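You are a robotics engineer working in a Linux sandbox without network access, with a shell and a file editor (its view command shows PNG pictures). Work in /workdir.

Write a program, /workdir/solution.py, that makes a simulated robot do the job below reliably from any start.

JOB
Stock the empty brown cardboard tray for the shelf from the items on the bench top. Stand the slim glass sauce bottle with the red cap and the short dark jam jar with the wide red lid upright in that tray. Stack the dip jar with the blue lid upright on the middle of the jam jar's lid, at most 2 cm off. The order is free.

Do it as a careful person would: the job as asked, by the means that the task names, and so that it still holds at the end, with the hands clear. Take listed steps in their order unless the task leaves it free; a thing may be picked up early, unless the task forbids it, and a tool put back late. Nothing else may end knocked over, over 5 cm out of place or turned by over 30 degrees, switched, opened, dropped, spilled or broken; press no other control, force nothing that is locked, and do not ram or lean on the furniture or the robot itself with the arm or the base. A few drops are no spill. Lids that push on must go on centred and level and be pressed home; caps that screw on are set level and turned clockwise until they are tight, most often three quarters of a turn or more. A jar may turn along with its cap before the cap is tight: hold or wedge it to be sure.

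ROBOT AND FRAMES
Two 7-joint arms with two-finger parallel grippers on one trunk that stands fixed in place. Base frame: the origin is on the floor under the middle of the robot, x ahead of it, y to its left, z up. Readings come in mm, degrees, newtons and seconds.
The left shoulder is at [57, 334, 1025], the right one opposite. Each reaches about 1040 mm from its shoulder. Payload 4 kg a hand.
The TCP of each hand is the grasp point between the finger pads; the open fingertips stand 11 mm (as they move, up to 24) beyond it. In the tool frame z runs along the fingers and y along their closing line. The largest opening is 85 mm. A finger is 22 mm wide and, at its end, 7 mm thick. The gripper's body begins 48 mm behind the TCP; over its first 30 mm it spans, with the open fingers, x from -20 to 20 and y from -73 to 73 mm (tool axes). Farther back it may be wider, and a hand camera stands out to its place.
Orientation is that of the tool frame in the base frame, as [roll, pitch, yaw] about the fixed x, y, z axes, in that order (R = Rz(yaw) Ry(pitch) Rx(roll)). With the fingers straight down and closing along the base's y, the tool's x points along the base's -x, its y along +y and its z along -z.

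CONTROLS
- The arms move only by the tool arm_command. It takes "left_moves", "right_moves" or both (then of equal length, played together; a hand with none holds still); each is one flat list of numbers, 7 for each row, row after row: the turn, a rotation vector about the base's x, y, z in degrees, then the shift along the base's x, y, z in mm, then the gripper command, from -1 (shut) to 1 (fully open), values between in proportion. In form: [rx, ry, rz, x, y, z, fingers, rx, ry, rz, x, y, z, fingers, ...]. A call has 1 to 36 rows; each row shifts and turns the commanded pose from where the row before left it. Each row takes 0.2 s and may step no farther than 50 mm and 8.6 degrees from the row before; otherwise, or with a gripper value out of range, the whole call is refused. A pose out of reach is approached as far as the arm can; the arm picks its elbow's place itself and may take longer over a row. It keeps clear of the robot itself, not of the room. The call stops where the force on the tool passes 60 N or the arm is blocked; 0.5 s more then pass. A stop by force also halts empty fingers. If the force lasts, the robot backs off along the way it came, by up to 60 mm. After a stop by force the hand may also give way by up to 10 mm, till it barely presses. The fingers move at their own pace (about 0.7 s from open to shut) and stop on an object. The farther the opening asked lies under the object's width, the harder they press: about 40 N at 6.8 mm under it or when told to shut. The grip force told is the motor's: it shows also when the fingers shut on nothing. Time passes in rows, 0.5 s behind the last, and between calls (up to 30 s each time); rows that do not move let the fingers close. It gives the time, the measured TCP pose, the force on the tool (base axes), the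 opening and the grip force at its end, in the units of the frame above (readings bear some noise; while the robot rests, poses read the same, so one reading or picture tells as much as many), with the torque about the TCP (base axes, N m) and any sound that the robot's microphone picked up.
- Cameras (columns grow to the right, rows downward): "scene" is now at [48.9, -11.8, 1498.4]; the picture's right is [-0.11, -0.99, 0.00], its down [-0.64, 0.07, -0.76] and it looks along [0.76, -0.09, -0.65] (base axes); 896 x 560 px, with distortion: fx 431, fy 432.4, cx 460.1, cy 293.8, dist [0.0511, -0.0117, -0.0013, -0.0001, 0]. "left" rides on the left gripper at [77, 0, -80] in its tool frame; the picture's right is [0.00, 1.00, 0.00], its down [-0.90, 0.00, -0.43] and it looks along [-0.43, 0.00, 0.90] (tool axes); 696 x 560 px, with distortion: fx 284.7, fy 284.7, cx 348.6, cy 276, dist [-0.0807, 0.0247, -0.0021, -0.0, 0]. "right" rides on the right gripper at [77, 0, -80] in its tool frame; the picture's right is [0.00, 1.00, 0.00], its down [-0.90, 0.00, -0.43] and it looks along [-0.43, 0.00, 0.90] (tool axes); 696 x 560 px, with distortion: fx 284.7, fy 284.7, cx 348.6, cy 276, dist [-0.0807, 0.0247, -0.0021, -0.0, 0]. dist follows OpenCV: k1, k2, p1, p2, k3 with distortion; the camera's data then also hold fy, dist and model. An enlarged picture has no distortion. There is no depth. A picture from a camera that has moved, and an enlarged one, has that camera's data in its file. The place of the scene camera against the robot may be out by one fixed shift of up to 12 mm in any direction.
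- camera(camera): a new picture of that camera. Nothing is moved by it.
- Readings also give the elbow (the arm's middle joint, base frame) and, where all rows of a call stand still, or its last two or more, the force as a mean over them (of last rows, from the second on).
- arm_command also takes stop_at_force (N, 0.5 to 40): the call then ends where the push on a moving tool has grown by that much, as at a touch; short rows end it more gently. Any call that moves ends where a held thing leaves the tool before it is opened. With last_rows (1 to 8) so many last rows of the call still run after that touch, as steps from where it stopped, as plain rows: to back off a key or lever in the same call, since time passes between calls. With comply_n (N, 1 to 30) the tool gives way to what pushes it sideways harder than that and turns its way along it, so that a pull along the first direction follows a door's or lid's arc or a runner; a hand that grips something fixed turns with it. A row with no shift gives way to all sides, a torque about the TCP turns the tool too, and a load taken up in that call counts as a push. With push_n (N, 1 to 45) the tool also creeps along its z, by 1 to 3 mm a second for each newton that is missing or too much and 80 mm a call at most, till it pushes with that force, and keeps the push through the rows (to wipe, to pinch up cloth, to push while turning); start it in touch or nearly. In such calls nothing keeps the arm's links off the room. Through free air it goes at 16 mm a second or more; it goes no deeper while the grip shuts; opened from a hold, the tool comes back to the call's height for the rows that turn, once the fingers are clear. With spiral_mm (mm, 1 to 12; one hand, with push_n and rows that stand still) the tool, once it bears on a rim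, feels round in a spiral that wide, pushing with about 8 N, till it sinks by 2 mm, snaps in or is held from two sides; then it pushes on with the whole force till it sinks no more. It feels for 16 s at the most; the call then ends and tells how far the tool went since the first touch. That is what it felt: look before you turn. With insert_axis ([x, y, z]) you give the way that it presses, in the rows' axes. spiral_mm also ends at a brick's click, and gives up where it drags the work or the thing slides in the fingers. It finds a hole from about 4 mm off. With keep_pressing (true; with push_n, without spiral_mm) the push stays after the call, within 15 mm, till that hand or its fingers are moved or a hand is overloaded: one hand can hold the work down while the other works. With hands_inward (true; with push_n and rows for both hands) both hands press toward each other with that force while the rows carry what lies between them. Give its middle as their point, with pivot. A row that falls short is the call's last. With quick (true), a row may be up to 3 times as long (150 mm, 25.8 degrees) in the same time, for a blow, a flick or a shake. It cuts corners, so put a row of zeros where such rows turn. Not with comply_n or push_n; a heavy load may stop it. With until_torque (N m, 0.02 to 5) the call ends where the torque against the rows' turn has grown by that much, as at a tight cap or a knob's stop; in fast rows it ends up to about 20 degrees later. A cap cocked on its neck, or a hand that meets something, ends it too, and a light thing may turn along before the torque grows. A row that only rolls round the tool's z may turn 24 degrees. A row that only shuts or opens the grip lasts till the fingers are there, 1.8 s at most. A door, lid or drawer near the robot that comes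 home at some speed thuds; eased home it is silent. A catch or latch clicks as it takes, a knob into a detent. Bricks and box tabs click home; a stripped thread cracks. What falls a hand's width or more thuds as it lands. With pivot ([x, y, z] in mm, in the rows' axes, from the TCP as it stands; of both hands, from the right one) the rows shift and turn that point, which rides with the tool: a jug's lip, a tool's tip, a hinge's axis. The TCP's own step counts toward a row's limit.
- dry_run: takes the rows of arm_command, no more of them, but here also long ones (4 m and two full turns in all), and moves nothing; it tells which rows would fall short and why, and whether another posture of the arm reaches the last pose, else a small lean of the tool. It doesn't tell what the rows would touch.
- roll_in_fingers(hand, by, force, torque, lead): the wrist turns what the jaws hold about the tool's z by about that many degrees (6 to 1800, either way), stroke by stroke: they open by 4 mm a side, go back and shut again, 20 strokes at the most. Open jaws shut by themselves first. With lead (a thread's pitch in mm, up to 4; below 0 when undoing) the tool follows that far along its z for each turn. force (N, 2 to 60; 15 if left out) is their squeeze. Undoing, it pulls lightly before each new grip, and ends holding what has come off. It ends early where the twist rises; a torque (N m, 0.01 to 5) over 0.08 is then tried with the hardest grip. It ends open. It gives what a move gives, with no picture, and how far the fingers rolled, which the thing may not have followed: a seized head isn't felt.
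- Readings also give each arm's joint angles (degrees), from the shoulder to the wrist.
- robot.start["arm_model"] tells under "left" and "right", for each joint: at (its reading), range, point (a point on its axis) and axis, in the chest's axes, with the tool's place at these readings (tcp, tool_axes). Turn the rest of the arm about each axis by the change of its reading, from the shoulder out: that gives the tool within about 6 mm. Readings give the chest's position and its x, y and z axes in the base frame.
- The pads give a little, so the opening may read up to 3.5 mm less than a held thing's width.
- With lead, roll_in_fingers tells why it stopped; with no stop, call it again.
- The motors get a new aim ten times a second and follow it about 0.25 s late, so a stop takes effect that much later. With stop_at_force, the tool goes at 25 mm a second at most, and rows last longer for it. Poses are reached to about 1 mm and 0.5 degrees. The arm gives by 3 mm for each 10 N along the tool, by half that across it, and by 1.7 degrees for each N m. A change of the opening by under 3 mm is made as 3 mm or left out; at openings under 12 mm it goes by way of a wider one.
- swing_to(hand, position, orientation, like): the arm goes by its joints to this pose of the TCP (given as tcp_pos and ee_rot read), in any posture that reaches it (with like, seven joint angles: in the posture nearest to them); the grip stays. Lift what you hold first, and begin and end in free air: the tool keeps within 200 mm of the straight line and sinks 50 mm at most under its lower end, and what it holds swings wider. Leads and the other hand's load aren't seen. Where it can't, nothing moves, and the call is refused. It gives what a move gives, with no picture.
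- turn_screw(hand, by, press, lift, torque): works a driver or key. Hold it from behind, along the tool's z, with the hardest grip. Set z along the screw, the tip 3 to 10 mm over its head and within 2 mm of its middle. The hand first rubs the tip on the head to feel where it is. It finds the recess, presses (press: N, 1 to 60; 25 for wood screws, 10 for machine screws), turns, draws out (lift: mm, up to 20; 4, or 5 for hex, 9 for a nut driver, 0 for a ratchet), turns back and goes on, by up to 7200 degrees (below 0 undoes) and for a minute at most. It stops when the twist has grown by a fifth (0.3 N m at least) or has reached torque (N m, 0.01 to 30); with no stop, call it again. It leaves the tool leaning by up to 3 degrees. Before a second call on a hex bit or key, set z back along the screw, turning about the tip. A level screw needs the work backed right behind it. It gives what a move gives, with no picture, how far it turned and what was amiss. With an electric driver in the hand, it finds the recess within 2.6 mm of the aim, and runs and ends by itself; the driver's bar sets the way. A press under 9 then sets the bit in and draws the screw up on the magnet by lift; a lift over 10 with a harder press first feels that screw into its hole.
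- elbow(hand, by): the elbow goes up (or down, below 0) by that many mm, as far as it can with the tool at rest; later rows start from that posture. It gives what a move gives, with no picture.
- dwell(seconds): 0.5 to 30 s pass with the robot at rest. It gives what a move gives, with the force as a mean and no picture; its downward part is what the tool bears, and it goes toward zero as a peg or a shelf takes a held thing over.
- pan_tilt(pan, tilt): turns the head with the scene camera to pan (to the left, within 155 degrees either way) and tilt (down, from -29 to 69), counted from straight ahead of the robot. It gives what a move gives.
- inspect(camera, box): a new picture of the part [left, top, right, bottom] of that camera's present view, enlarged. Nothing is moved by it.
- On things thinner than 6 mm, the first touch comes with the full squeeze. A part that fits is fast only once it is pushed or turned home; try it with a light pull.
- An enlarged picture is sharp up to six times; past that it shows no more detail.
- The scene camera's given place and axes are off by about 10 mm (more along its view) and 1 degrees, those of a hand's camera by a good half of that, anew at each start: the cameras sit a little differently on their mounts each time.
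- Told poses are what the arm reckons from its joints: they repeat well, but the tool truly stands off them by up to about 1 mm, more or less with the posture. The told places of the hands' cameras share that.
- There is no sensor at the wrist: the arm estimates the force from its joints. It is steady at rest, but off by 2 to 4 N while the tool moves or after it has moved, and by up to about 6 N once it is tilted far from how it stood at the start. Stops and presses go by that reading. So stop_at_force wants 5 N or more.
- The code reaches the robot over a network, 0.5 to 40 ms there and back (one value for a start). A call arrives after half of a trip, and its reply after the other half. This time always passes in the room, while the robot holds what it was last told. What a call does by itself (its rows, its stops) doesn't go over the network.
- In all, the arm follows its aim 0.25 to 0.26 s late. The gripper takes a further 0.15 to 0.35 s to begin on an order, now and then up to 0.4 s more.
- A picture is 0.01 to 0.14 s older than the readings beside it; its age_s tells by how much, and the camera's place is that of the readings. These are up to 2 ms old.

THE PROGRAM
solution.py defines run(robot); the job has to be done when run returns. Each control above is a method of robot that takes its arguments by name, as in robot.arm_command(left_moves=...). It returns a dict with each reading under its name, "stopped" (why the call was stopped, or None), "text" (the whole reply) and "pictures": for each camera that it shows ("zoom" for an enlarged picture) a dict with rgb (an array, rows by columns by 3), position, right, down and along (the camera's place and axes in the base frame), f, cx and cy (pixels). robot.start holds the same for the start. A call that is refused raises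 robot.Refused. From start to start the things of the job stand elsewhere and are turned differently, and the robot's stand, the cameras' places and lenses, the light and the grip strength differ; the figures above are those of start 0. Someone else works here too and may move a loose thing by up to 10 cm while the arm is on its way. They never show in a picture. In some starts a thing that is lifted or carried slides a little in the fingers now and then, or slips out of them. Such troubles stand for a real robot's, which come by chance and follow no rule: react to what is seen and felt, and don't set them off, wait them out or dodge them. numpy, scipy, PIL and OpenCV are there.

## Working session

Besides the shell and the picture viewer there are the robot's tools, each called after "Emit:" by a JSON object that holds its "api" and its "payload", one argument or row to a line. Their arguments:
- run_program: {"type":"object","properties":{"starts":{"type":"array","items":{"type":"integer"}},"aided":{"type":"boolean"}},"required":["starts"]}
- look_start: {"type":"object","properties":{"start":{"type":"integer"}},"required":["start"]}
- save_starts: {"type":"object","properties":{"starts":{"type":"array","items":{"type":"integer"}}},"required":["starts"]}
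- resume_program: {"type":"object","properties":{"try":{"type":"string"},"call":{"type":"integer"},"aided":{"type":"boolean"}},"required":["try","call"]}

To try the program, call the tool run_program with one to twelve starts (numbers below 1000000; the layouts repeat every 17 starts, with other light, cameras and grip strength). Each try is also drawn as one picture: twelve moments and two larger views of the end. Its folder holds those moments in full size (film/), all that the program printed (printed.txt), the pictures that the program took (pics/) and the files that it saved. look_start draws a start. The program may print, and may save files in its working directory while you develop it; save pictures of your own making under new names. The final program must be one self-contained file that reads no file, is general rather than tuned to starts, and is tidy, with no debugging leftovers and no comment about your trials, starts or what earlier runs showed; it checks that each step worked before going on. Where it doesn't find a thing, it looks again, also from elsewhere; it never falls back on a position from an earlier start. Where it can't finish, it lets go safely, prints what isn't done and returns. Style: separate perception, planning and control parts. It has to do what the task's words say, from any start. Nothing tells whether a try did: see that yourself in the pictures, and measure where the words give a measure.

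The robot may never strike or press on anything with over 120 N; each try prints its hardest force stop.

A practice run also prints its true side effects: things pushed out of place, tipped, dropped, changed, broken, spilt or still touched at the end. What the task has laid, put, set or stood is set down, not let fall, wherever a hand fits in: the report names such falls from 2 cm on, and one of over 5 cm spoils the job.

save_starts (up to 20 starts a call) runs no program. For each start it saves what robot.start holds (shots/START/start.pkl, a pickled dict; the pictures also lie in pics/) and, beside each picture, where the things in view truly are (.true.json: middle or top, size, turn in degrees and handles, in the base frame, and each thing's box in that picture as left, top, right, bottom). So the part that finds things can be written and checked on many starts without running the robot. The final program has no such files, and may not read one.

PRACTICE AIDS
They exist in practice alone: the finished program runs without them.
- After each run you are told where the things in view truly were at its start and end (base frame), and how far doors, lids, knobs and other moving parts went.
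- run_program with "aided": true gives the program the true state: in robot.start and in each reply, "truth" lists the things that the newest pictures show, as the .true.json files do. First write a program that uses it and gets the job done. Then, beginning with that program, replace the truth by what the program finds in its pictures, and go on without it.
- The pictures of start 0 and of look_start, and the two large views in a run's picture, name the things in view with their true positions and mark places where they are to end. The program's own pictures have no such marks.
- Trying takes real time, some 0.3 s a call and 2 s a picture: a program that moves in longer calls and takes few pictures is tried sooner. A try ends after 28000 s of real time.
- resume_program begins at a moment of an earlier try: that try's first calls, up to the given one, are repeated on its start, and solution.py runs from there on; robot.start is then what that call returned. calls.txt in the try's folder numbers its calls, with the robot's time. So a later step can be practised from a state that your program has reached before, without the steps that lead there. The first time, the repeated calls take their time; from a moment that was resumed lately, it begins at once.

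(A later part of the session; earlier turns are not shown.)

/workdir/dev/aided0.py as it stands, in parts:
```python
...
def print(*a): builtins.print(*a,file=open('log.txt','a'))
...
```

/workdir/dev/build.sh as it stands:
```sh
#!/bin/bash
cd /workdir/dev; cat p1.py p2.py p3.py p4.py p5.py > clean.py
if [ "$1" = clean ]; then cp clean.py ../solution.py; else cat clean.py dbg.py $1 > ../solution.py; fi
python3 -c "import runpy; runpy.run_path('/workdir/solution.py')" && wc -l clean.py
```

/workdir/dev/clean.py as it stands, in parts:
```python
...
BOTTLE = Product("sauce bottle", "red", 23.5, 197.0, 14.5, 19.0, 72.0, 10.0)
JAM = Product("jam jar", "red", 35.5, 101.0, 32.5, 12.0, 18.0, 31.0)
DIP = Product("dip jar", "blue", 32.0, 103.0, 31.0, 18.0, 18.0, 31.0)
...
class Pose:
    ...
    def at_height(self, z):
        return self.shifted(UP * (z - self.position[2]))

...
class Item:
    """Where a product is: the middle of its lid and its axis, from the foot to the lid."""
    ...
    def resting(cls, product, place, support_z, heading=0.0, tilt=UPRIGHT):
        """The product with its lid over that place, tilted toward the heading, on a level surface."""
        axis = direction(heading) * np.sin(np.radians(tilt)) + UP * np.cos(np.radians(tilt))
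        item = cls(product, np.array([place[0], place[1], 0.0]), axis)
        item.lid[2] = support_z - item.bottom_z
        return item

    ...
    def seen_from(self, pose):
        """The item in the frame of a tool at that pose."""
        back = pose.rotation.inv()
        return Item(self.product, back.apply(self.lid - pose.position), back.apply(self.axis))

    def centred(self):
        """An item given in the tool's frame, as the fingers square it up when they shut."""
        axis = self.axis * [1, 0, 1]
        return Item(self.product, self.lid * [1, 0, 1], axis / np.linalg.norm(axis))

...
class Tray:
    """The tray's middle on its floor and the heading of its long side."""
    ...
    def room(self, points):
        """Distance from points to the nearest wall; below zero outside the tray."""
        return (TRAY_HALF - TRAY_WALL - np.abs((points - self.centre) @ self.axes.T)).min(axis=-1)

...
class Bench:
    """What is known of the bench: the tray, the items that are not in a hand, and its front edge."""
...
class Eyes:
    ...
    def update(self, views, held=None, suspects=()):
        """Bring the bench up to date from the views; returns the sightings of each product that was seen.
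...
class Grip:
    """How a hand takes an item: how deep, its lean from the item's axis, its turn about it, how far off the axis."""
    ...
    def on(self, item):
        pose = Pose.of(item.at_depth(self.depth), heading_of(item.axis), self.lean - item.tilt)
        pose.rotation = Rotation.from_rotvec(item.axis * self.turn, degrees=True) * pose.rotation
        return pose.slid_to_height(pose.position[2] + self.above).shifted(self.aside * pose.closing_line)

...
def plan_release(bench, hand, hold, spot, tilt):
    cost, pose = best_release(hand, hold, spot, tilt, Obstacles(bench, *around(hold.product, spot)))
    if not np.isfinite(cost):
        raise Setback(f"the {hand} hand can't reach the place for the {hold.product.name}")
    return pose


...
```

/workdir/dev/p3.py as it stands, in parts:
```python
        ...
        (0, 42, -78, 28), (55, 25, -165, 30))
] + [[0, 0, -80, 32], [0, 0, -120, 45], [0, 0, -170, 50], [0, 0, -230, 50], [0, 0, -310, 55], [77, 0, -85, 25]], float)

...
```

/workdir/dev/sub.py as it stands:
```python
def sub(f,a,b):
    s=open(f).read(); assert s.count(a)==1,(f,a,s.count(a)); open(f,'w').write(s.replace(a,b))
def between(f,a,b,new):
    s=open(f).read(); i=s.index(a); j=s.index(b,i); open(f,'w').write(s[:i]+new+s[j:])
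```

```bash
cd /workdir; sed -n '80,93p;140,202p' runs/018_start154/log.txt | cut -c1-215
```

```text
       hold dip jar slid [0.1, 0.0, -0.0] turn 0.4 foot [633.0, -172.2, 785.5]
       see sau[763.4, -27.4, 951.5]l4s9 jam[695.0, 107.1, 859.0]s9l9 ([711.0, 64.0], 92) 0.3s
FAULT dip jar 341
 111.8 run.deliver                  r [643, 8, 930] w72.8 g0 F-1.4   B[766, -28, 861] D[689, 41, 796]/90 J[696, 107, 813] T[709, 64, 764]
SETBACK the right arm stopped short: the held thing left the tool
 113.5 give_up.set_fingers          r [643, 8, 930] w0.0 g27 F-1.3   B[766, -28, 861] D[689, 41, 796]/90 J[696, 107, 813] T[709, 64, 764]
SETBACK the dip jar slipped out of the fingers
 115.3 withdraw.set_fingers         r [643, 8, 930] w85.3 g0 F-1.3   B[766, -28, 861] D[689, 41, 796]/90 J[696, 107, 813] T[709, 64, 764]
 117.0 rest.rise                    r [642, 8, 1040] w85.3 g0 F-1.5   B[766, -28, 861] D[689, 41, 796]/90 J[696, 107, 813] T[709, 64, 764]
 119.9 withdraw.rest                r [511, -420, 1090] w85.3 g0 F-1.2   B[766, -28, 861] D[689, 41, 796]/90 J[696, 107, 813] T[709, 64, 764]
       see sau[763.4, -27.4, 951.5]r4s9 jam[695.0, 107.1, 859.0]l9s9r9 dip[736.9, 38.8, 792.3]/90@165r8s9 ([711.0, 65.0], 92) 0.7s
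       cal True {'s': [0.7, 2.1, -8.8, -0.3, -0.5, 0.4], 'l': [2.0, 0.8, -1.0, -0.2, -0.2, 0.1], 'r': [-1.9, 0.6, 6.8, -0.0, 0.4, 0.1]}
       plan dip[736.9, 38.8, 792.3]/90@165 NONE 0.7s
       plan sau[763.4, -27.4, 951.5] free_spot 0.0 right 10.0 30 23 0 0.0 0.0s
       see sau[765.5, -126.1, 947.5]r8s9 jam[696.5, 267.4, 855.0]s9l9 dip[733.2, 34.5, 796.0]/90@-9r8l9s9 ([712.0, 64.0], 92) 1.2s
       cal True {'s': [0.4, 1.7, -8.5, -0.3, -0.5, 0.4], 'l': [1.9, 0.8, -1.1, -0.2, -0.2, 0.1], 'r': [-1.5, 0.2, 7.5, -0.1, 0.3, 0.2]}
       plan dip[733.2, 34.5, 796.0]/90@-9 free_spot 0.0 right 31.0 80 28 0 5 0.3s
 186.9 run.approach                 r [647, -2, 1041] w84.8 g0 F-0.5   B[766, -127, 857] D[689, 41, 796]/90 J[697, 267, 809] T[709, 64, 764]
       see sau[765.5, -126.1, 947.5]s9 jam[696.5, 267.4, 855.0]r7s9l9 dip[730.8, 34.6, 796.0]/90@-10r8l9s9 ([711.0, 64.0], 92) 1.2s
       plan dip[730.8, 34.6, 796.0]/90@-10 free_spot 0.0 right 31.0 80 28 -7 0 0.1s
 191.2 run.approach                 r [700, 7, 868] w84.8 g0 F0.4   B[766, -127, 857] D[689, 41, 796]/90 J[697, 267, 809] T[709, 64, 764]
       see sau[765.5, -126.1, 947.5]s8 jam[696.5, 267.4, 855.0]r8s9l9 dip[725.7, 36.3, 796.0]/90@-10r8l9s9 ([711.0, 63.0], 92) 1.1s
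 196.1 approach.feel                r [704, 46, 799] w84.8 g0 F-0.9   B[766, -127, 857] D[689, 41, 796]/90 J[697, 267, 809] T[709, 64, 764]
       see sau[765.5, -126.1, 947.5]s8 jam[696.5, 267.4, 855.0]s9l9 dip[730.4, 33.1, 798.2]/89@15r7s7 ([711.0, 63.0], 92) 1.3s
 199.2 run.approach                 r [700, 9, 869] w84.8 g0 F-1.6   B[766, -127, 857] D[689, 41, 796]/90 J[697, 267, 809] T[709, 64, 764]
       see sau[765.5, -126.1, 947.5]s8 jam[696.5, 267.4, 855.0]r8s9l9 dip[725.1, 36.4, 796.1]/90@-10r8l9s9 ([711.0, 64.0], 92) 1.1s
 204.1 approach.feel                r [705, 46, 800] w84.8 g0 F-1.6   B[766, -127, 857] D[689, 41, 796]/90 J[697, 267, 809] T[709, 64, 764]
       see sau[765.5, -126.1, 947.5]s8 jam[696.5, 267.4, 855.0]s9l9 dip[730.3, 33.7, 797.6]/89@-9r7s7 ([711.0, 63.0], 92) 1.2s
 207.2 take.set_fingers             r [705, 46, 800] w62.4 g34 F0.7   B[766, -127, 857] D[690, 50, 795]/90 J[697, 267, 809] T[709, 64, 764]
 208.5 run.deliver                  r [704, 46, 852] w62.4 g34 F-1.2   B[766, -127, 857] D[690, 50, 847]/90 J[697, 267, 809] T[709, 64, 764]
       hold dip jar slid [0.1, 0.1, -0.1] turn -1.6 foot [638.5, 57.0, 852.0]
       see sau[765.5, -126.1, 947.5]s9 jam[696.5, 267.4, 855.0]r6s9l9 ([711.0, 63.0], 92) 0.4s
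 214.5 run.deliver                  r [690, 42, 887] w62.4 g34 F-0.7   B[766, -127, 857] D[694, 44, 871]/1 J[697, 267, 809] T[709, 64, 764]
       hold dip jar slid [-0.1, -0.1, 0.2] turn -0.4 foot [688.6, 41.1, 820.5]
       see sau[765.5, -126.1, 947.5]s9 jam[696.5, 267.4, 855.0]r8s9l9 ([711.0, 62.0], 92) 0.4s
 217.5 set_down.feel                r [689, 40, 842] w62.4 g34 F0.0   B[766, -127, 857] D[694, 42, 826]/1 J[697, 267, 809] T[709, 64, 764]
 219.0 set_down.feel                r [690, 40, 841] w62.4 g34 F1.3 STOP stopped in row 5 (right hand): the force on the tool changed by as much as was asked; the commanded   B[766, -127, 857] D[694, 42, 825]/1 J[69
       hold dip jar slid [-0.6, -0.3, 0.5] turn -0.3 foot [687.4, 39.2, 774.5]
 220.4 run.deliver                  r [689, 40, 886] w62.4 g33 F-1.6   B[766, -127, 857] D[694, 42, 871]/1 J[697, 267, 809] T[709, 64, 764]
       hold dip jar slid [-0.2, -0.1, 0.5] turn -0.3 foot [688.0, 39.7, 819.9]
       see sau[765.5, -126.1, 947.5]s9 jam[696.5, 267.4, 855.0]r8s9l9 ([711.0, 62.0], 92) 0.4s
 223.5 set_down.feel                r [690, 41, 842] w62.4 g33 F1.8   B[766, -127, 857] D[694, 43, 826]/1 J[697, 267, 809] T[709, 64, 764]
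 225.0 set_down.feel                r [690, 41, 841] w62.4 g34 F2.1 STOP stopped in row 5 (right hand): the force on the tool changed by as much as was asked; the commanded   B[766, -127, 857] D[694, 43, 825]/1 J[69
       hold dip jar slid [-0.3, -0.2, 0.7] turn -0.4 foot [688.2, 40.3, 774.9]
 226.4 run.deliver                  r [689, 41, 886] w62.4 g34 F-1.9   B[766, -127, 857] D[693, 43, 870]/1 J[697, 267, 809] T[709, 64, 764]
       hold dip jar slid [-0.2, -0.1, 0.2] turn -0.2 foot [687.6, 40.5, 819.1]
       see sau[765.5, -126.1, 947.5]s9 jam[696.5, 267.4, 855.0]r8s9l9 ([711.0, 62.0], 92) 0.3s
 229.3 set_down.feel                r [690, 42, 842] w62.4 g34 F1.5   B[766, -127, 857] D[694, 44, 826]/1 J[697, 267, 809] T[709, 64, 764]
 230.7 set_down.feel                r [690, 41, 841] w62.4 g34 F2.1 STOP stopped in row 4 (right hand): the force on the tool changed by as much as was asked; the commanded   B[766, -127, 857] D[695, 43, 825]/1 J[69
       hold dip jar slid [-0.3, -0.2, 0.7] turn -0.3 foot [688.7, 40.5, 775.1]
SETBACK the dip jar couldn't be set down on its place
 231.5 give_up.set_fingers          r [690, 41, 841] w62.4 g34 F2.5   B[766, -127, 857] D[695, 43, 825]/1 J[697, 267, 809] T[709, 64, 764]
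       hold dip jar slid [-0.3, -0.2, 0.6] turn -0.3 foot [688.7, 40.5, 775.0]
       see sau[765.5, -126.1, 947.5]s9 jam[696.5, 267.4, 855.0]r7s9l9 ([711.0, 62.0], 92) 0.4s
 232.8 set_down.feel                r [690, 41, 842] w62.4 g33 F4.6   B[766, -127, 857] D[694, 43, 826]/1 J[697, 267, 809] T[709, 64, 764]
 234.2 set_down.feel                r [690, 41, 841] w62.4 g33 F1.6 STOP stopped in row 5 (right hand): the force on the tool changed by as much as was asked; the commanded   B[766, -127, 857] D[695, 43, 825]/1 J[69
       hold dip jar slid [-0.3, -0.2, 0.6] turn -0.2 foot [688.8, 40.4, 774.8]
 235.2 give_up.deliver              r [690, 41, 842] w62.4 g34 F2.9   B[766, -127, 857] D[694, 43, 826]/1 J[697, 267, 809] T[709, 64, 764]
       hold dip jar slid [-0.4, -0.2, 0.6] turn -0.1 foot [688.9, 40.4, 775.4]
       see sau[765.5, -126.1, 947.5]s9 jam[696.5, 267.4, 855.0]r8s9l9 ([711.0, 62.0], 92) 0.4s
 236.5 set_down.feel                r [690, 41, 841] w62.4 g34 F4.4   B[766, -127, 857] D[694, 43, 825]/1 J[697, 267, 809] T[709, 64, 764]
 238.0 set_down.feel                r [690, 41, 841] w62.4 g33 F2.2 STOP stopped in row 5 (right hand): the force on the tool changed by as much as was asked; the commanded   B[766, -127, 857] D[694, 43, 825]/1 J[69
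       hold dip jar slid [-0.4, -0.2, 0.7] turn -0.3 foot [688.3, 40.3, 774.5]
 239.0 give_up.deliver              r [690, 41, 842] w62.4 g34 F2.3   B[766, -127, 857] D[695, 43, 826] J[697, 267, 809] T[709, 64, 764]
       hold dip jar slid [-0.4, -0.3, 0.4] turn -0.3 foot [688.9, 40.2, 775.4]
       see sau[765.5, -126.1, 947.5]s9 jam[696.5, 267.4, 855.0]s9l9 ([711.0, 62.0], 92) 0.3s
 240.2 set_down.feel                r [690, 41, 841] w62.4 g33 F3.0   B[766, -127, 857] D[695, 43, 825]/1 J[697, 267, 809] T[709, 64, 764]
 241.5 set_down.feel                r [690, 41, 841] w62.4 g34 F2.1 STOP stopped in row 4 (right hand): the force on the tool changed by as much as was asked; the commanded   B[766, -127, 857] D[694, 43, 825]/1 J[69
       hold dip jar slid [-0.2, -0.1, 0.5] turn -0.3 foot [688.5, 40.2, 774.7]
SETBACK the dip jar couldn't be set down on its place
 242.8 give_up.feel                 r [690, 42, 840] w62.4 g34 F2.3 STOP stopped in row 4 (right hand): the force on the tool changed by as much as was asked; the commanded   B[766, -127, 857] D[694, 43, 824]/1 J[69
 245.0 withdraw.set_fingers         r [690, 42, 840] w85.3 g0 F-1.4   B[766, -127, 857] D[690, 42, 814] J[697, 267, 809] T[709, 64, 764]
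 247.3 rest.rise                    r [690, 42, 1039] w85.3 g0 F-1.3   B[766, -127, 857] D[690, 42, 814] J[697, 267, 809] T[709, 64, 764]
 250.6 withdraw.rest                r [510, -420, 1089] w85.3 g0 F-1.3   B[766, -127, 857] D[690, 42, 814] J[697, 267, 809] T[709, 64, 764]
       see sau[765.5, -126.1, 947.5]r8s9 jam[696.5, 267.4, 855.0]s9l9 dip[690.6, 42.9, 858.0]r8s9l9 ([711.0, 64.0], 92) 0.5s
       cal True {'s': [3.1, 1.4, -7.0, -0.3, -0.6, 0.4], 'l': [1.1, 1.0, -1.3, -0.2, 0.0, 0.2], 'r': [-1.6, 0.0, 7.6, -0.2, 0.3, 0.2]}
       plan sau[765.5, -126.1, 947.5] goal_spot 0.0 right 10.0 30 16 0 0.0 0.0s
```

```bash
cd /workdir; ls runs/018_start154; grep -n -E "^ *(2[0-9][0-9])" runs/018_start154/calls.txt | sed -n '40,48p' | cut -c1-300; cat > /tmp/t.py <<'E'
import runpy,numpy as np
g=runpy.run_path('/workdir/dev/clean.py'); globals().update(g)
b=Bench(); b.tray=Tray(np.array([711,62,764.]),92); b.edge_x=560
b.items[BOTTLE]=Item.resting(BOTTLE,[765.5,-126],760); b.items[JAM]=Item.resting(JAM,[696.5,267],760)
it=Item.resting(DIP,[730,34],764,-9,90)
hold=it.seen_from(Grip('right',31,80,28,-7,0).on(it)).centred()
print(hold)
p=plan_release(b,'right',hold,np.array([688.,40,764]),0)
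print(p.position,p.rotation.as_euler('ZYX',degrees=True))
p=p.at_height(841)
for s in range(-40,-320,-15):
    q=p.position+p.rotation.apply([0,0,s]); print(s,q.round(),'room',b.tray.room(q).round(),'over rim',round(q[2]-805))
E
python3 /tmp/t.py
```

```text
calls.txt
film.png
log.txt
printed.txt
rec.pkl
solution.py
239:239 231.5 s arm_command
240:240 231.5 s camera
241:241 231.6 s camera
242:242 231.6 s camera
243:243 232.8 s arm_command
244:244 234.2 s arm_command
245:245 234.2 s camera
246:246 235.2 s arm_command
247:247 235.2 s camera
Item(product=Product(name='dip jar', colour='blue', radius=32.0, height=103.0, lid_radius=31.0, lid_height=18.0, shoulder_depth=18.0, grip_depth=31.0), lid=array([21.66577057,  0.        , -3.82025991]), axis=array([ 0.98480775,  0.        , -0.17364818]), doubt=0.0)
[688.  40. 836.] [ 30.65564565 -80.         180.        ]
-40 [654.  20. 848.] room 39.0 over rim 43
-55 [641.  12. 851.] room 26.0 over rim 46
-70 [629.   5. 853.] room 13.0 over rim 48
-85 [616.  -3. 856.] room -0.0 over rim 51
-100 [603. -10. 858.] room -13.0 over rim 53
-115 [591. -18. 861.] room -26.0 over rim 56
-130 [578. -25. 864.] room -39.0 over rim 59
-145 [565. -33. 866.] room -52.0 over rim 61
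-160 [552. -40. 869.] room -65.0 over rim 64
-175 [540. -48. 871.] room -78.0 over rim 66
-190 [527. -55. 874.] room -91.0 over rim 69
-205 [514. -63. 877.] room -104.0 over rim 72
-220 [502. -70. 879.] room -117.0 over rim 74
-235 [489. -78. 882.] room -130.0 over rim 77
-250 [476. -86. 884.] room -143.0 over rim 79
-265 [463. -93. 887.] room -156.0 over rim 82
-280 [ 451. -101.  890.] room -169.0 over rim 85
-295 [ 438. -108.  892.] room -182.0 over rim 87
-310 [ 425. -116.  895.] room -195.0 over rim 90
```

```bash
cd /workdir; ls start0/pics; python3 -c "
from PIL import Image
im=Image.open('start0/pics/000_scene.png'); print(im.size)
im.crop((0,0,700,400)).resize((1400,800),Image.LANCZOS).point(lambda v:min(255,int(255*(v/255)**0.6))).save('/tmp/g.png')"
```

```text
000_left.json
000_left.png
000_right.json
000_right.png
000_scene.json
000_scene.png
(896, 560)
```

View /workdir/runs/018_start154/film.png

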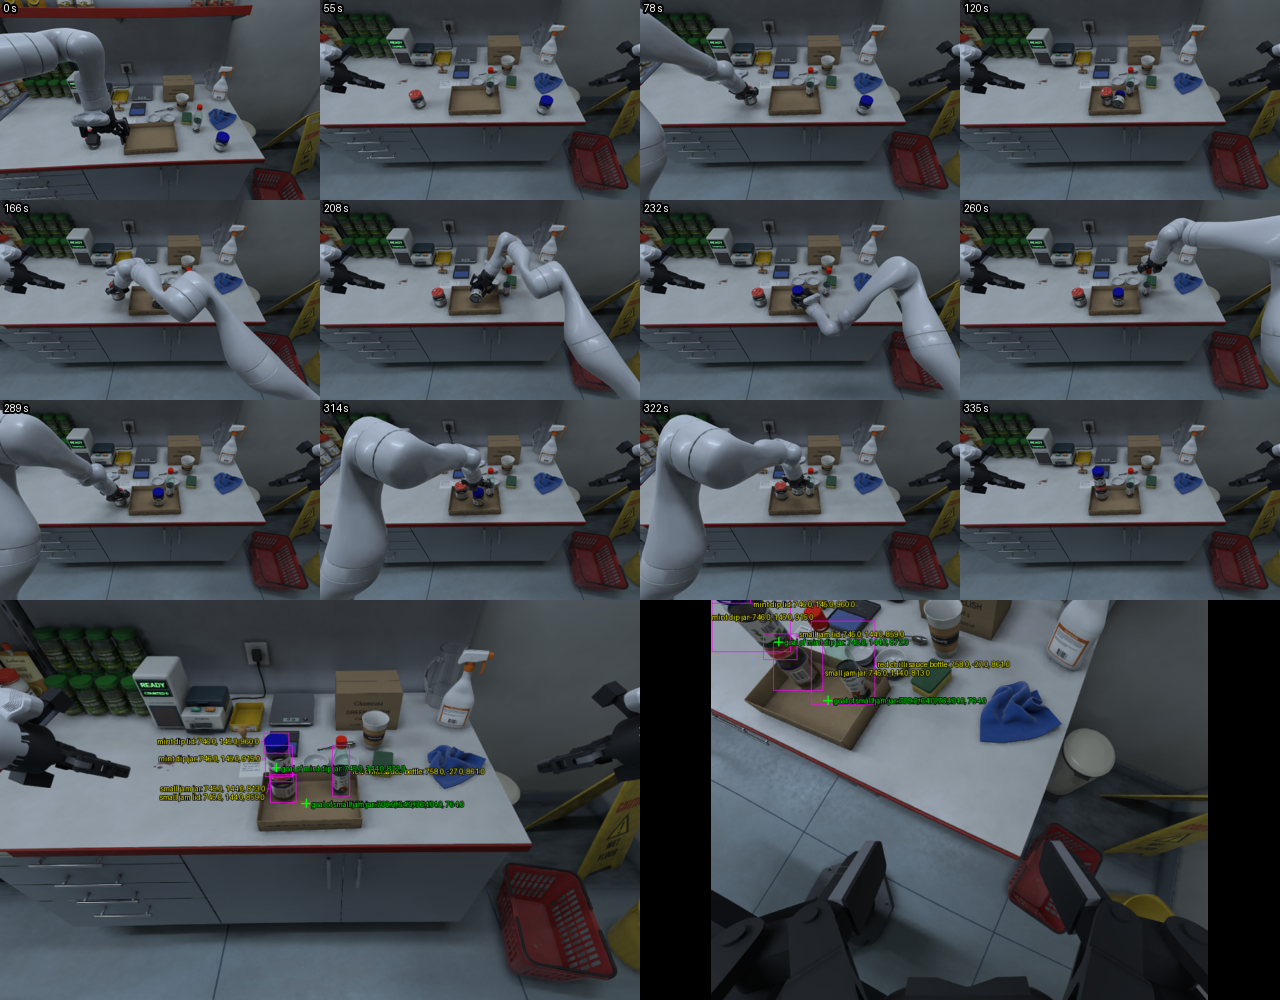

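```bash
cd /workdir/dev && python3 - <<'E'
from sub import *
sub('p3.py','[0, 0, -120, 45]','[0, 0, -110, 52]')
E
sed -i '$d' x_fault.py && echo "_SHARE=(0.35,0.9); _EXTRA=10; _MAXF=1; _PROB={BOTTLE:0,JAM:1,DIP:0}" >> x_fault.py && ./build.sh x_fault.py; mkdir -p v3; cp p?.py v3/
```

```text
1413 clean.py
```

Emit:
{"api": "run_program", "payload": {
  "starts": [156,157,158,159,160,161,162,163],
  "aided": true
}}

```text
start 156: the program ran to its end; ended at 839 s after 727 calls; force stops 0; side effects: jam s tipped; jam s was dropped, not set down; picture: runs/019_start156/film.png
truly, at the start (base frame, mm): red chilli sauce bottle middle [644.0, -180.0, 857.0], turned -133.0 degrees; delivery tray top [617.0, 86.0, 764.0], turned -81.0 degrees; small jam jar middle [682.0, 328.0, 809.0], turned 75.0 degrees; mint dip jar middle [659.0, -284.0, 810.0], turned -96.0 degrees; small jam lid middle [682.0, 328.0, 855.0], turned 75.0 degrees; red chilli sauce cap middle [644.0, -180.0, 948.0], turned -133.0 degrees; cardboard delivery tray middle [617.0, 86.0, 782.0], turned -81.0 degrees
truly, at the end (base frame, mm): red chilli sauce bottle middle [677.0, 6.0, 861.0], turned -119.0 degrees; delivery tray top [617.0, 86.0, 764.0], turned -81.0 degrees; small jam jar middle [712.0, 294.0, 795.0], turned 108.0 degrees; mint dip jar middle [659.0, -284.0, 810.0], turned -96.0 degrees; small jam lid middle [756.0, 309.0, 796.0], turned 108.0 degrees; mint dip lid middle [659.0, -284.0, 854.0], turned -96.0 degrees
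truly, parts that move: relish carton front flap turns from 0 (shut) to 150 (open) degrees: -0 at the start, -0 to -0 on the way, -0 at the end; clear key slides from 0 (shut) to 3 (open) mm: -0 at the start, -0 to -0 on the way, -0 at the end; print key slides from 0 (shut) to 3 (open) mm: -0 at the start, -0 to -0 on the way, -0 at the end; power switch slides from 0 (shut) to 10 (open) mm: 10 at the start, 10 to 10 on the way, 10 at the end; check scale tare button slides from 0 (shut) to 2 (open) mm: -0 at the start, -0 to -0 on the way, -0 at the end
Looking again: the left arm stopped short: the held thing left the tool.
Looking again: the fingers didn't get round the jam jar.
Looking again: the fingers didn't get round the jam jar.
Looking again: the fingers didn't get round the jam jar.
Looking again: the fingers didn't get round the jam jar.
Looking again: the fingers didn't get round the jam jar.
Looking again: the fingers didn't get round the jam jar.
Looking again: the fingers didn't get round the jam jar.
Looking again: the fingers didn't get round the jam jar.
Not done: the jam jar is not upright in the tray; the dip jar is not stacked on the jam jar in the tray.

start 157: the program ran to its end; ended at 219 s after 205 calls; force stops 0; side effects: none; picture: runs/019_start157/film.png
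truly, at the start (base frame, mm): red chilli sauce bottle middle [737.0, -319.0, 857.0], turned 44.0 degrees; delivery tray top [666.0, -39.0, 764.0], turned -86.0 degrees; small jam jar middle [623.0, 329.0, 809.0], turned -169.0 degrees; mint dip jar middle [635.0, -385.0, 810.0], turned -91.0 degrees; small jam lid middle [623.0, 329.0, 855.0], turned -169.0 degrees
truly, at the end (base frame, mm): red chilli sauce bottle middle [713.0, -128.0, 861.0], turned 61.0 degrees; delivery tray top [666.0, -39.0, 764.0], turned -86.0 degrees; small jam jar middle [645.0, 4.0, 813.0], turned 161.0 degrees; mint dip jar middle [643.0, 7.0, 915.0], turned -55.0 degrees; small jam lid middle [645.0, 4.0, 859.0], turned 161.0 degrees; red chilli sauce cap middle [713.0, -128.0, 952.0], turned 61.0 degrees
truly, parts that move: spray bottle trigger turns from 0 (shut) to 20 (open) degrees: -0 at the start, -0 to -0 on the way, -0 at the end; relish carton front flap turns from 0 (shut) to 150 (open) degrees: -0 at the start, -0 to -0 on the way, -0 at the end; left stock cupboard door turns from 0 (shut) to 108 (open) degrees: 0 at the start, 0 to 0 on the way, 0 at the end; right stock cupboard door turns from 0 (shut) to 108 (open) degrees: 0 at the start, 0 to 0 on the way, 0 at the end
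Looking again: the left arm stopped short: the held thing left the tool.
Looking again: the right hand can't take the jam jar where it is now.
Done: the bottle and the jam jar stand in the tray, and the dip jar stands on the jam jar, 3 mm off its middle.

start 158: the program ran to its end; ended at 148 s after 155 calls; force stops 0; side effects: none; picture: runs/019_start158/film.png
truly, at the start (base frame, mm): red chilli sauce bottle middle [767.0, -257.0, 857.0], turned -149.0 degrees; delivery tray top [620.0, -17.0, 764.0], turned -84.0 degrees; small jam jar middle [705.0, 344.0, 809.0], turned -110.0 degrees; mint dip jar middle [635.0, -371.0, 810.0], turned 30.0 degrees; small jam lid middle [705.0, 344.0, 855.0], turned -110.0 degrees; mint dip lid middle [635.0, -371.0, 854.0], turned 30.0 degrees; cardboard delivery tray middle [620.0, -17.0, 782.0], turned -84.0 degrees
truly, at the end (base frame, mm): red chilli sauce bottle middle [677.0, -104.0, 861.0], turned -134.0 degrees; delivery tray top [620.0, -17.0, 764.0], turned -84.0 degrees; small jam jar middle [600.0, 21.0, 813.0], turned -131.0 degrees; mint dip jar middle [599.0, 22.0, 915.0], turned 68.0 degrees; small jam lid middle [600.0, 21.0, 859.0], turned -131.0 degrees; red chilli sauce cap middle [677.0, -104.0, 952.0], turned -134.0 degrees; mint dip lid middle [599.0, 22.0, 960.0], turned 68.0 degrees
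truly, parts that move: relish carton front flap turns from 0 (shut) to 150 (open) degrees: -0 at the start, -0 to -0 on the way, -0 at the end; spray bottle trigger turns from 0 (shut) to 20 (open) degrees: -0 at the start, -0 to -0 on the way, -0 at the end; relish carton right flap turns from 0 (shut) to 150 (open) degrees: -0 at the start, -0 to -0 on the way, -0 at the end; clear key slides from 0 (shut) to 3 (open) mm: -0 at the start, -0 to -0 on the way, -0 at the end; print key slides from 0 (shut) to 3 (open) mm: -0 at the start, -0 to -0 on the way, -0 at the end; power switch slides from 0 (shut) to 10 (open) mm: 10 at the start, 10 to 10 on the way, 10 at the end; left stock cupboard door turns from 0 (shut) to 108 (open) degrees: 0 at the start, 0 to 0 on the way, 0 at the end; right stock cupboard door turns from 0 (shut) to 108 (open) degrees: 0 at the start, 0 to 0 on the way, 0 at the end
Looking again: the left arm stopped short: the held thing left the tool.
Done: the bottle and the jam jar stand in the tray, and the dip jar stands on the jam jar, 2 mm off its middle.

start 159: the program ran to its end; ended at 183 s after 182 calls; force stops 0; side effects: none; picture: runs/019_start159/film.png
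truly, at the start (base frame, mm): red chilli sauce bottle middle [585.0, -401.0, 857.0], turned 88.0 degrees; delivery tray top [604.0, -31.0, 764.0], turned 1.0 degrees; small jam jar middle [661.0, 156.0, 809.0], turned 148.0 degrees; mint dip jar middle [532.0, -283.0, 810.0], turned 9.0 degrees; small jam lid middle [661.0, 156.0, 855.0], turned 148.0 degrees; red chilli sauce cap middle [585.0, -401.0, 948.0], turned 88.0 degrees; cardboard delivery tray middle [604.0, -31.0, 782.0], turned 1.0 degrees
truly, at the end (base frame, mm): red chilli sauce bottle middle [693.0, -76.0, 861.0], turned 117.0 degrees; delivery tray top [604.0, -33.0, 764.0], turned 1.0 degrees; small jam jar middle [585.0, -2.0, 813.0], turned 66.0 degrees; mint dip jar middle [585.0, 3.0, 915.0], turned 36.0 degrees; small jam lid middle [585.0, -2.0, 859.0], turned 66.0 degrees; red chilli sauce cap middle [693.0, -76.0, 952.0], turned 117.0 degrees; mint dip lid middle [585.0, 3.0, 960.0], turned 36.0 degrees
truly, parts that move: relish carton front flap turns from 0 (shut) to 150 (open) degrees: -0 at the start, -0 to -0 on the way, -0 at the end; left stock cupboard door turns from 0 (shut) to 108 (open) degrees: 0 at the start, 0 to 0 on the way, 0 at the end; power switch slides from 0 (shut) to 10 (open) mm: 10 at the start, 10 to 10 on the way, 10 at the end; clear key slides from 0 (shut) to 3 (open) mm: -0 at the start, -0 to -0 on the way, -0 at the end; print key slides from 0 (shut) to 3 (open) mm: -0 at the start, -0 to -0 on the way, -0 at the end; right stock cupboard door turns from 0 (shut) to 108 (open) degrees: 0 at the start, 0 to 0 on the way, 0 at the end
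Looking again: the left arm stopped short: the held thing left the tool.
Done: the bottle and the jam jar stand in the tray, and the dip jar stands on the jam jar, 3 mm off its middle.

start 160: the program ran to its end; ended at 159 s after 162 calls; force stops 0; side effects: none; picture: runs/019_start160/film.png
truly, at the start (base frame, mm): red chilli sauce bottle middle [665.0, -438.0, 857.0], turned 147.0 degrees; delivery tray top [750.0, 0.0, 764.0], turned -90.0 degrees; small jam jar middle [801.0, 236.0, 809.0], turned 178.0 degrees; mint dip jar middle [758.0, -460.0, 810.0], turned -91.0 degrees; small jam lid middle [801.0, 236.0, 855.0], turned 178.0 degrees; red chilli sauce cap middle [665.0, -438.0, 948.0], turned 147.0 degrees; mint dip lid middle [758.0, -460.0, 854.0], turned -91.0 degrees
truly, at the end (base frame, mm): red chilli sauce bottle middle [799.0, -92.0, 861.0], turned 175.0 degrees; delivery tray top [750.0, 0.0, 764.0], turned -90.0 degrees; small jam jar middle [745.0, 58.0, 813.0], turned 173.0 degrees; mint dip jar middle [744.0, 60.0, 915.0], turned -47.0 degrees; small jam lid middle [745.0, 58.0, 859.0], turned 173.0 degrees; mint dip lid middle [744.0, 60.0, 960.0], turned -47.0 degrees
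truly, parts that move: relish carton front flap turns from 0 (shut) to 150 (open) degrees: -0 at the start, -0 to -0 on the way, -0 at the end; clear key slides from 0 (shut) to 3 (open) mm: -0 at the start, -0 to -0 on the way, -0 at the end; print key slides from 0 (shut) to 3 (open) mm: -0 at the start, -0 to -0 on the way, -0 at the end; power switch slides from 0 (shut) to 10 (open) mm: 10 at the start, 10 to 10 on the way, 10 at the end; left stock cupboard door turns from 0 (shut) to 108 (open) degrees: 0 at the start, 0 to 0 on the way, 0 at the end; spray bottle trigger turns from 0 (shut) to 20 (open) degrees: -0 at the start, -0 to -0 on the way, -0 at the end; right stock cupboard door turns from 0 (shut) to 108 (open) degrees: 0 at the start, 0 to 0 on the way, 0 at the end
Looking again: the left arm stopped short: the held thing left the tool.
Done: the bottle and the jam jar stand in the tray, and the dip jar stands on the jam jar, 5 mm off its middle.

start 161: the program ran to its end; ended at 83 s after 84 calls; force stops 0; side effects: jam s tipped; jam s was dropped, not set down; picture: runs/019_start161/film.png
truly, at the start (base frame, mm): red chilli sauce bottle middle [652.0, -248.0, 857.0], turned 105.0 degrees; delivery tray top [697.0, -45.0, 764.0], turned -100.0 degrees; small jam jar middle [703.0, 173.0, 809.0], turned 92.0 degrees; mint dip jar middle [690.0, -455.0, 810.0], turned -98.0 degrees; small jam lid middle [703.0, 173.0, 855.0], turned 92.0 degrees; red chilli sauce cap middle [652.0, -248.0, 948.0], turned 105.0 degrees; mint dip lid middle [690.0, -455.0, 854.0], turned -98.0 degrees
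truly, at the end (base frame, mm): red chilli sauce bottle middle [724.0, -147.0, 861.0], turned 113.0 degrees; delivery tray top [697.0, -45.0, 764.0], turned -100.0 degrees; small jam jar middle [657.0, 19.0, 799.0], turned 169.0 degrees; mint dip jar middle [690.0, -455.0, 810.0], turned -98.0 degrees; small jam lid middle [649.0, -27.0, 800.0], turned 169.0 degrees; mint dip lid middle [690.0, -455.0, 854.0], turned -98.0 degrees; red chilli sauce cap middle [724.0, -147.0, 952.0], turned 113.0 degrees
truly, parts that move: left stock cupboard door turns from 0 (shut) to 108 (open) degrees: 0 at the start, 0 to 0 on the way, 0 at the end
Looking again: the left arm stopped short: the held thing left the tool.
Not done: the jam jar is not upright in the tray; the dip jar is not stacked on the jam jar in the tray.

start 162: the program ran to its end; ended at 146 s after 158 calls; force stops 0; side effects: jam s was dropped, not set down; small jam jar was let fall 6 cm into its place; picture: runs/019_start162/film.png
truly, at the start (base frame, mm): red chilli sauce bottle middle [578.0, -374.0, 857.0], turned -71.0 degrees; delivery tray top [700.0, 0.0, 764.0], turned -90.0 degrees; small jam jar middle [738.0, 212.0, 809.0], turned 97.0 degrees; mint dip jar middle [611.0, -457.0, 810.0], turned 179.0 degrees; small jam lid middle [738.0, 212.0, 855.0], turned 97.0 degrees; red chilli sauce cap middle [578.0, -374.0, 948.0], turned -71.0 degrees; mint dip lid middle [611.0, -457.0, 854.0], turned 179.0 degrees
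truly, at the end (base frame, mm): red chilli sauce bottle middle [747.0, -92.0, 861.0], turned -47.0 degrees; delivery tray top [700.0, 0.0, 764.0], turned -90.0 degrees; small jam jar middle [678.0, 40.0, 813.0], turned 80.0 degrees; mint dip jar middle [679.0, 42.0, 915.0], turned -138.0 degrees; small jam lid middle [678.0, 40.0, 859.0], turned 80.0 degrees; red chilli sauce cap middle [747.0, -92.0, 952.0], turned -47.0 degrees; mint dip lid middle [679.0, 42.0, 960.0], turned -138.0 degrees
truly, parts that move: relish carton front flap turns from 0 (shut) to 150 (open) degrees: -0 at the start, -0 to -0 on the way, -0 at the end; clear key slides from 0 (shut) to 3 (open) mm: -0 at the start, -0 to -0 on the way, -0 at the end; power switch slides from 0 (shut) to 10 (open) mm: 10 at the start, 10 to 10 on the way, 10 at the end; print key slides from 0 (shut) to 3 (open) mm: -0 at the start, -0 to -0 on the way, -0 at the end; left stock cupboard door turns from 0 (shut) to 108 (open) degrees: 0 at the start, 0 to 0 on the way, 0 at the end; check scale tare button slides from 0 (shut) to 2 (open) mm: -0 at the start, -0 to -0 on the way, -0 at the end; right stock cupboard door turns from 0 (shut) to 108 (open) degrees: 0 at the start, 0 to 0 on the way, 0 at the end
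Looking again: the left arm stopped short: the held thing left the tool.
Done: the bottle and the jam jar stand in the tray, and the dip jar stands on the jam jar, 1 mm off its middle.

start 163: the program ran to its end; ended at 163 s after 158 calls; force stops 0; side effects: none; picture: runs/019_start163/film.png
truly, at the start (base frame, mm): red chilli sauce bottle middle [664.0, -401.0, 857.0], turned -157.0 degrees; delivery tray top [750.0, 50.0, 764.0], turned -90.0 degrees; small jam jar middle [766.0, 267.0, 809.0], turned 114.0 degrees; mint dip jar middle [749.0, -327.0, 810.0], turned -8.0 degrees; small jam lid middle [766.0, 267.0, 855.0], turned 114.0 degrees; red chilli sauce cap middle [664.0, -401.0, 948.0], turned -157.0 degrees
truly, at the end (base frame, mm): red chilli sauce bottle middle [792.0, -33.0, 861.0], turned -129.0 degrees; delivery tray top [750.0, 50.0, 764.0], turned -90.0 degrees; small jam jar middle [735.0, 104.0, 813.0], turned -172.0 degrees; mint dip jar middle [733.0, 104.0, 915.0], turned 24.0 degrees; small jam lid middle [735.0, 104.0, 859.0], turned -172.0 degrees; mint dip lid middle [733.0, 104.0, 960.0], turned 24.0 degrees
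truly, parts that move: relish carton front flap turns from 0 (shut) to 150 (open) degrees: -0 at the start, -0 to -0 on the way, -0 at the end; clear key slides from 0 (shut) to 3 (open) mm: -0 at the start, -0 to -0 on the way, -0 at the end; power switch slides from 0 (shut) to 10 (open) mm: 10 at the start, 10 to 10 on the way, 10 at the end; print key slides from 0 (shut) to 3 (open) mm: -0 at the start, -0 to -0 on the way, -0 at the end; left stock cupboard door turns from 0 (shut) to 108 (open) degrees: 0 at the start, 0 to 0 on the way, 0 at the end; spray bottle trigger turns from 0 (shut) to 20 (open) degrees: -0 at the start, -0 to -0 on the way, -0 at the end; right stock cupboard door turns from 0 (shut) to 108 (open) degrees: 0 at the start, 0 to 0 on the way, 0 at the end
Looking again: the left arm stopped short: the held thing left the tool.
Done: the bottle and the jam jar stand in the tray, and the dip jar stands on the jam jar, 2 mm off its middle.
```

```bash
cd /workdir; grep -A34 FAULT runs/019_start156/log.txt | cut -c1-215; echo; grep -A14 FAULT runs/019_start161/log.txt | cut -c1-215
```

```text
FAULT jam jar 109
  74.7 run.deliver                  l [639, 239, 902] w78.1 g0 F0.6   B[677, 6, 861] D[659, -284, 810] J[712, 294, 795]/90 T[617, 86, 764]
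SETBACK the left arm stopped short: the held thing left the tool
  76.4 give_up.set_fingers          l [639, 239, 901] w0.0 g20 F0.7   B[677, 6, 861] D[659, -284, 810] J[712, 294, 795]/90 T[617, 86, 764]
SETBACK the jam jar slipped out of the fingers
  78.3 withdraw.set_fingers         l [639, 239, 902] w85.1 g0 F0.7   B[677, 6, 861] D[659, -284, 810] J[712, 294, 795]/90 T[617, 86, 764]
  80.2 rest.rise                    l [639, 239, 1040] w85.1 g0 F1.0   B[677, 6, 861] D[659, -284, 810] J[712, 294, 795]/90 T[617, 86, 764]
  82.3 withdraw.rest                l [510, 419, 1091] w85.1 g0 F0.0   B[677, 6, 861] D[659, -284, 810] J[712, 294, 795]/90 T[617, 86, 764]
       see sau[674.6, 5.8, 951.5]l9r8s9 jam[753.7, 309.4, 796.8]/89@22l8 dip[656.2, -283.1, 854.0]s9r9 ([617.0, 85.0], 99) 1.2s
       cal True {'s': [7.9, -5.6, -9.5, 0.3, 0.9, 0.6], 'l': [4.9, -0.7, 5.4, 0.0, 0.2, 0.2], 'r': [1.1, -3.7, -1.7, 0.2, 0.2, -0.2]}
       plan jam[753.7, 309.4, 796.8]/89@22 free_spot 0.0 left 31.0 80 -14 0 0 0.3s
  87.2 run.approach                 l [671, 304, 1040] w85.1 g0 F-1.3   B[677, 6, 861] D[659, -284, 810] J[712, 294, 795]/90 T[617, 86, 764]
       see sau[674.6, 5.8, 951.5]r8l8s9 jam[756.5, 309.8, 795.5]/90@18s8l8 dip[656.2, -283.1, 854.0]l6s9r9 ([617.0, 86.0], 99) 1.5s
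  89.8 run.approach                 l [659, 322, 1040] w85.1 g0 F-0.1   B[677, 6, 861] D[659, -284, 810] J[712, 294, 795]/90 T[617, 86, 764]
  91.7 run.approach                 l [717, 320, 871] w85.1 g0 F-0.6   B[677, 6, 861] D[659, -284, 810] J[712, 294, 795]/90 T[617, 86, 764]
       see sau[674.6, 5.8, 951.5]r8s9 jam[754.9, 308.4, 795.5]/90@18s8l9 dip[656.2, -283.1, 854.0]s9r9 ([617.0, 86.0], 99) 1.6s
  97.1 approach.feel                l [731, 300, 795] w85.1 g0 F2.4   B[677, 6, 861] D[659, -284, 810] J[712, 294, 795]/90 T[617, 86, 764]
       see sau[674.6, 5.8, 951.5]r8s9 jam[752.8, 309.7, 800.1]/87@-14l7 dip[656.2, -283.1, 854.0]s9r9 ([618.0, 87.0], 99) 1.1s
 100.0 run.approach                 l [717, 319, 871] w85.1 g0 F-0.2   B[677, 6, 861] D[659, -284, 810] J[712, 294, 795]/90 T[617, 86, 764]
       see sau[674.6, 5.8, 951.5]r8s9 jam[754.8, 308.3, 795.5]/90@18s8l9 dip[656.2, -283.1, 854.0]s9r9 ([617.0, 86.0], 99) 1.6s
 105.3 approach.feel                l [731, 300, 796] w85.1 g0 F-0.5   B[677, 6, 861] D[659, -284, 810] J[712, 294, 795]/90 T[617, 86, 764]
       see sau[674.6, 5.8, 951.5]r8s9 jam[753.6, 309.9, 800.3]/87@-12l7 dip[656.2, -283.1, 854.0]s9r9 ([618.0, 87.0], 99) 1.1s
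 108.1 run.approach                 l [717, 319, 872] w85.1 g0 F-0.3   B[677, 6, 861] D[659, -284, 810] J[712, 294, 795]/90 T[617, 86, 764]
       see sau[674.6, 5.8, 951.5]r8s9 jam[754.8, 308.5, 795.5]/90@17s8l9 dip[656.2, -283.1, 854.0]s9r9 ([617.0, 86.0], 99) 2.0s
 113.5 approach.feel                l [731, 302, 794] w85.1 g0 F0.9   B[677, 6, 861] D[659, -284, 810] J[712, 294, 795]/90 T[617, 86, 764]
       see sau[674.6, 5.8, 951.5]r9s9 jam[752.8, 309.8, 800.2]/87@-15l7 dip[656.2, -283.1, 854.0]s9r9 ([618.0, 87.0], 99) 1.1s
 116.5 run.approach                 l [716, 319, 871] w85.1 g0 F1.3   B[677, 6, 861] D[659, -284, 810] J[712, 294, 795]/90 T[617, 86, 764]
       see sau[674.6, 5.8, 951.5]r8s9 jam[754.8, 308.5, 795.5]/90@18s8l9 dip[656.2, -283.1, 854.0]s9r9 ([617.0, 86.0], 99) 1.5s
 121.8 approach.feel                l [731, 301, 796] w85.1 g0 F0.0   B[677, 6, 861] D[659, -284, 810] J[712, 294, 795]/90 T[617, 86, 764]
       see sau[674.6, 5.8, 951.5]r8s9 jam[752.0, 309.9, 799.4]/88@-15l7 dip[656.2, -283.1, 854.0]s9r9 ([617.0, 88.0], 99) 1.1s
 124.7 run.approach                 l [717, 320, 872] w85.1 g0 F0.8   B[677, 6, 861] D[659, -284, 810] J[712, 294, 795]/90 T[617, 86, 764]
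       see sau[674.6, 5.8, 951.5]r8s9 jam[754.5, 308.3, 795.5]/90@18s8l9 dip[656.2, -283.1, 854.0]s9r9 ([617.0, 86.0], 99) 1.4s
 130.1 approach.feel                l [731, 300, 795] w85.1 g0 F-0.3   B[677, 6, 861] D[659, -284, 810] J[712, 294, 795]/90 T[617, 86, 764]
       see sau[674.6, 5.8, 951.5]r8s9 jam[753.0, 309.9, 800.1]/87@-14l7 dip[656.2, -283.1, 854.0]s9r9 ([617.0, 87.0], 99) 1.1s
 132.8 run.approach                 l [717, 320, 872] w85.1 g0 F-0.7   B[677, 6, 861] D[659, -284, 810] J[712, 294, 795]/90 T[617, 86, 764]

FAULT jam jar 121
  74.3 run.deliver                  l [688, 64, 900] w79.2 g0 F-1.4   B[724, -147, 861] D[690, -455, 810] J[660, 18, 799]/90 T[697, -45, 764]
SETBACK the left arm stopped short: the held thing left the tool
  76.0 give_up.set_fingers          l [688, 64, 900] w0.0 g33 F-1.4   B[724, -147, 861] D[690, -455, 810] J[657, 19, 799]/90 T[697, -45, 764]
SETBACK the jam jar slipped out of the fingers
  77.9 withdraw.set_fingers         l [688, 64, 900] w85.3 g0 F-1.4   B[724, -147, 861] D[690, -455, 810] J[657, 19, 799]/90 T[697, -45, 764]
  79.8 rest.rise                    l [689, 63, 1041] w85.3 g0 F-1.8   B[724, -147, 861] D[690, -455, 810] J[657, 19, 799]/90 T[697, -45, 764]
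  82.5 withdraw.rest                l [510, 420, 1090] w85.3 g0 F-1.4   B[724, -147, 861] D[690, -455, 810] J[657, 19, 799]/90 T[697, -45, 764]
       see sau[724.9, -146.4, 951.5]r8s9 jam[648.4, -28.4, 801.2]/90@-101l9r9 dip[687.9, -455.2, 854.0]s9r9 ([697.0, -49.0], 80) 1.4s
       cal True {'s': [1.2, 8.3, 0.3, -0.6, -0.5, -0.5], 'l': [0.8, -5.4, -1.9, 0.2, -0.2, -0.2], 'r': [0.9, 3.6, 2.7, 0.2, -0.4, -0.1]}
       plan jam[648.4, -28.4, 801.2]/90@-101 NONE 0.9s
```

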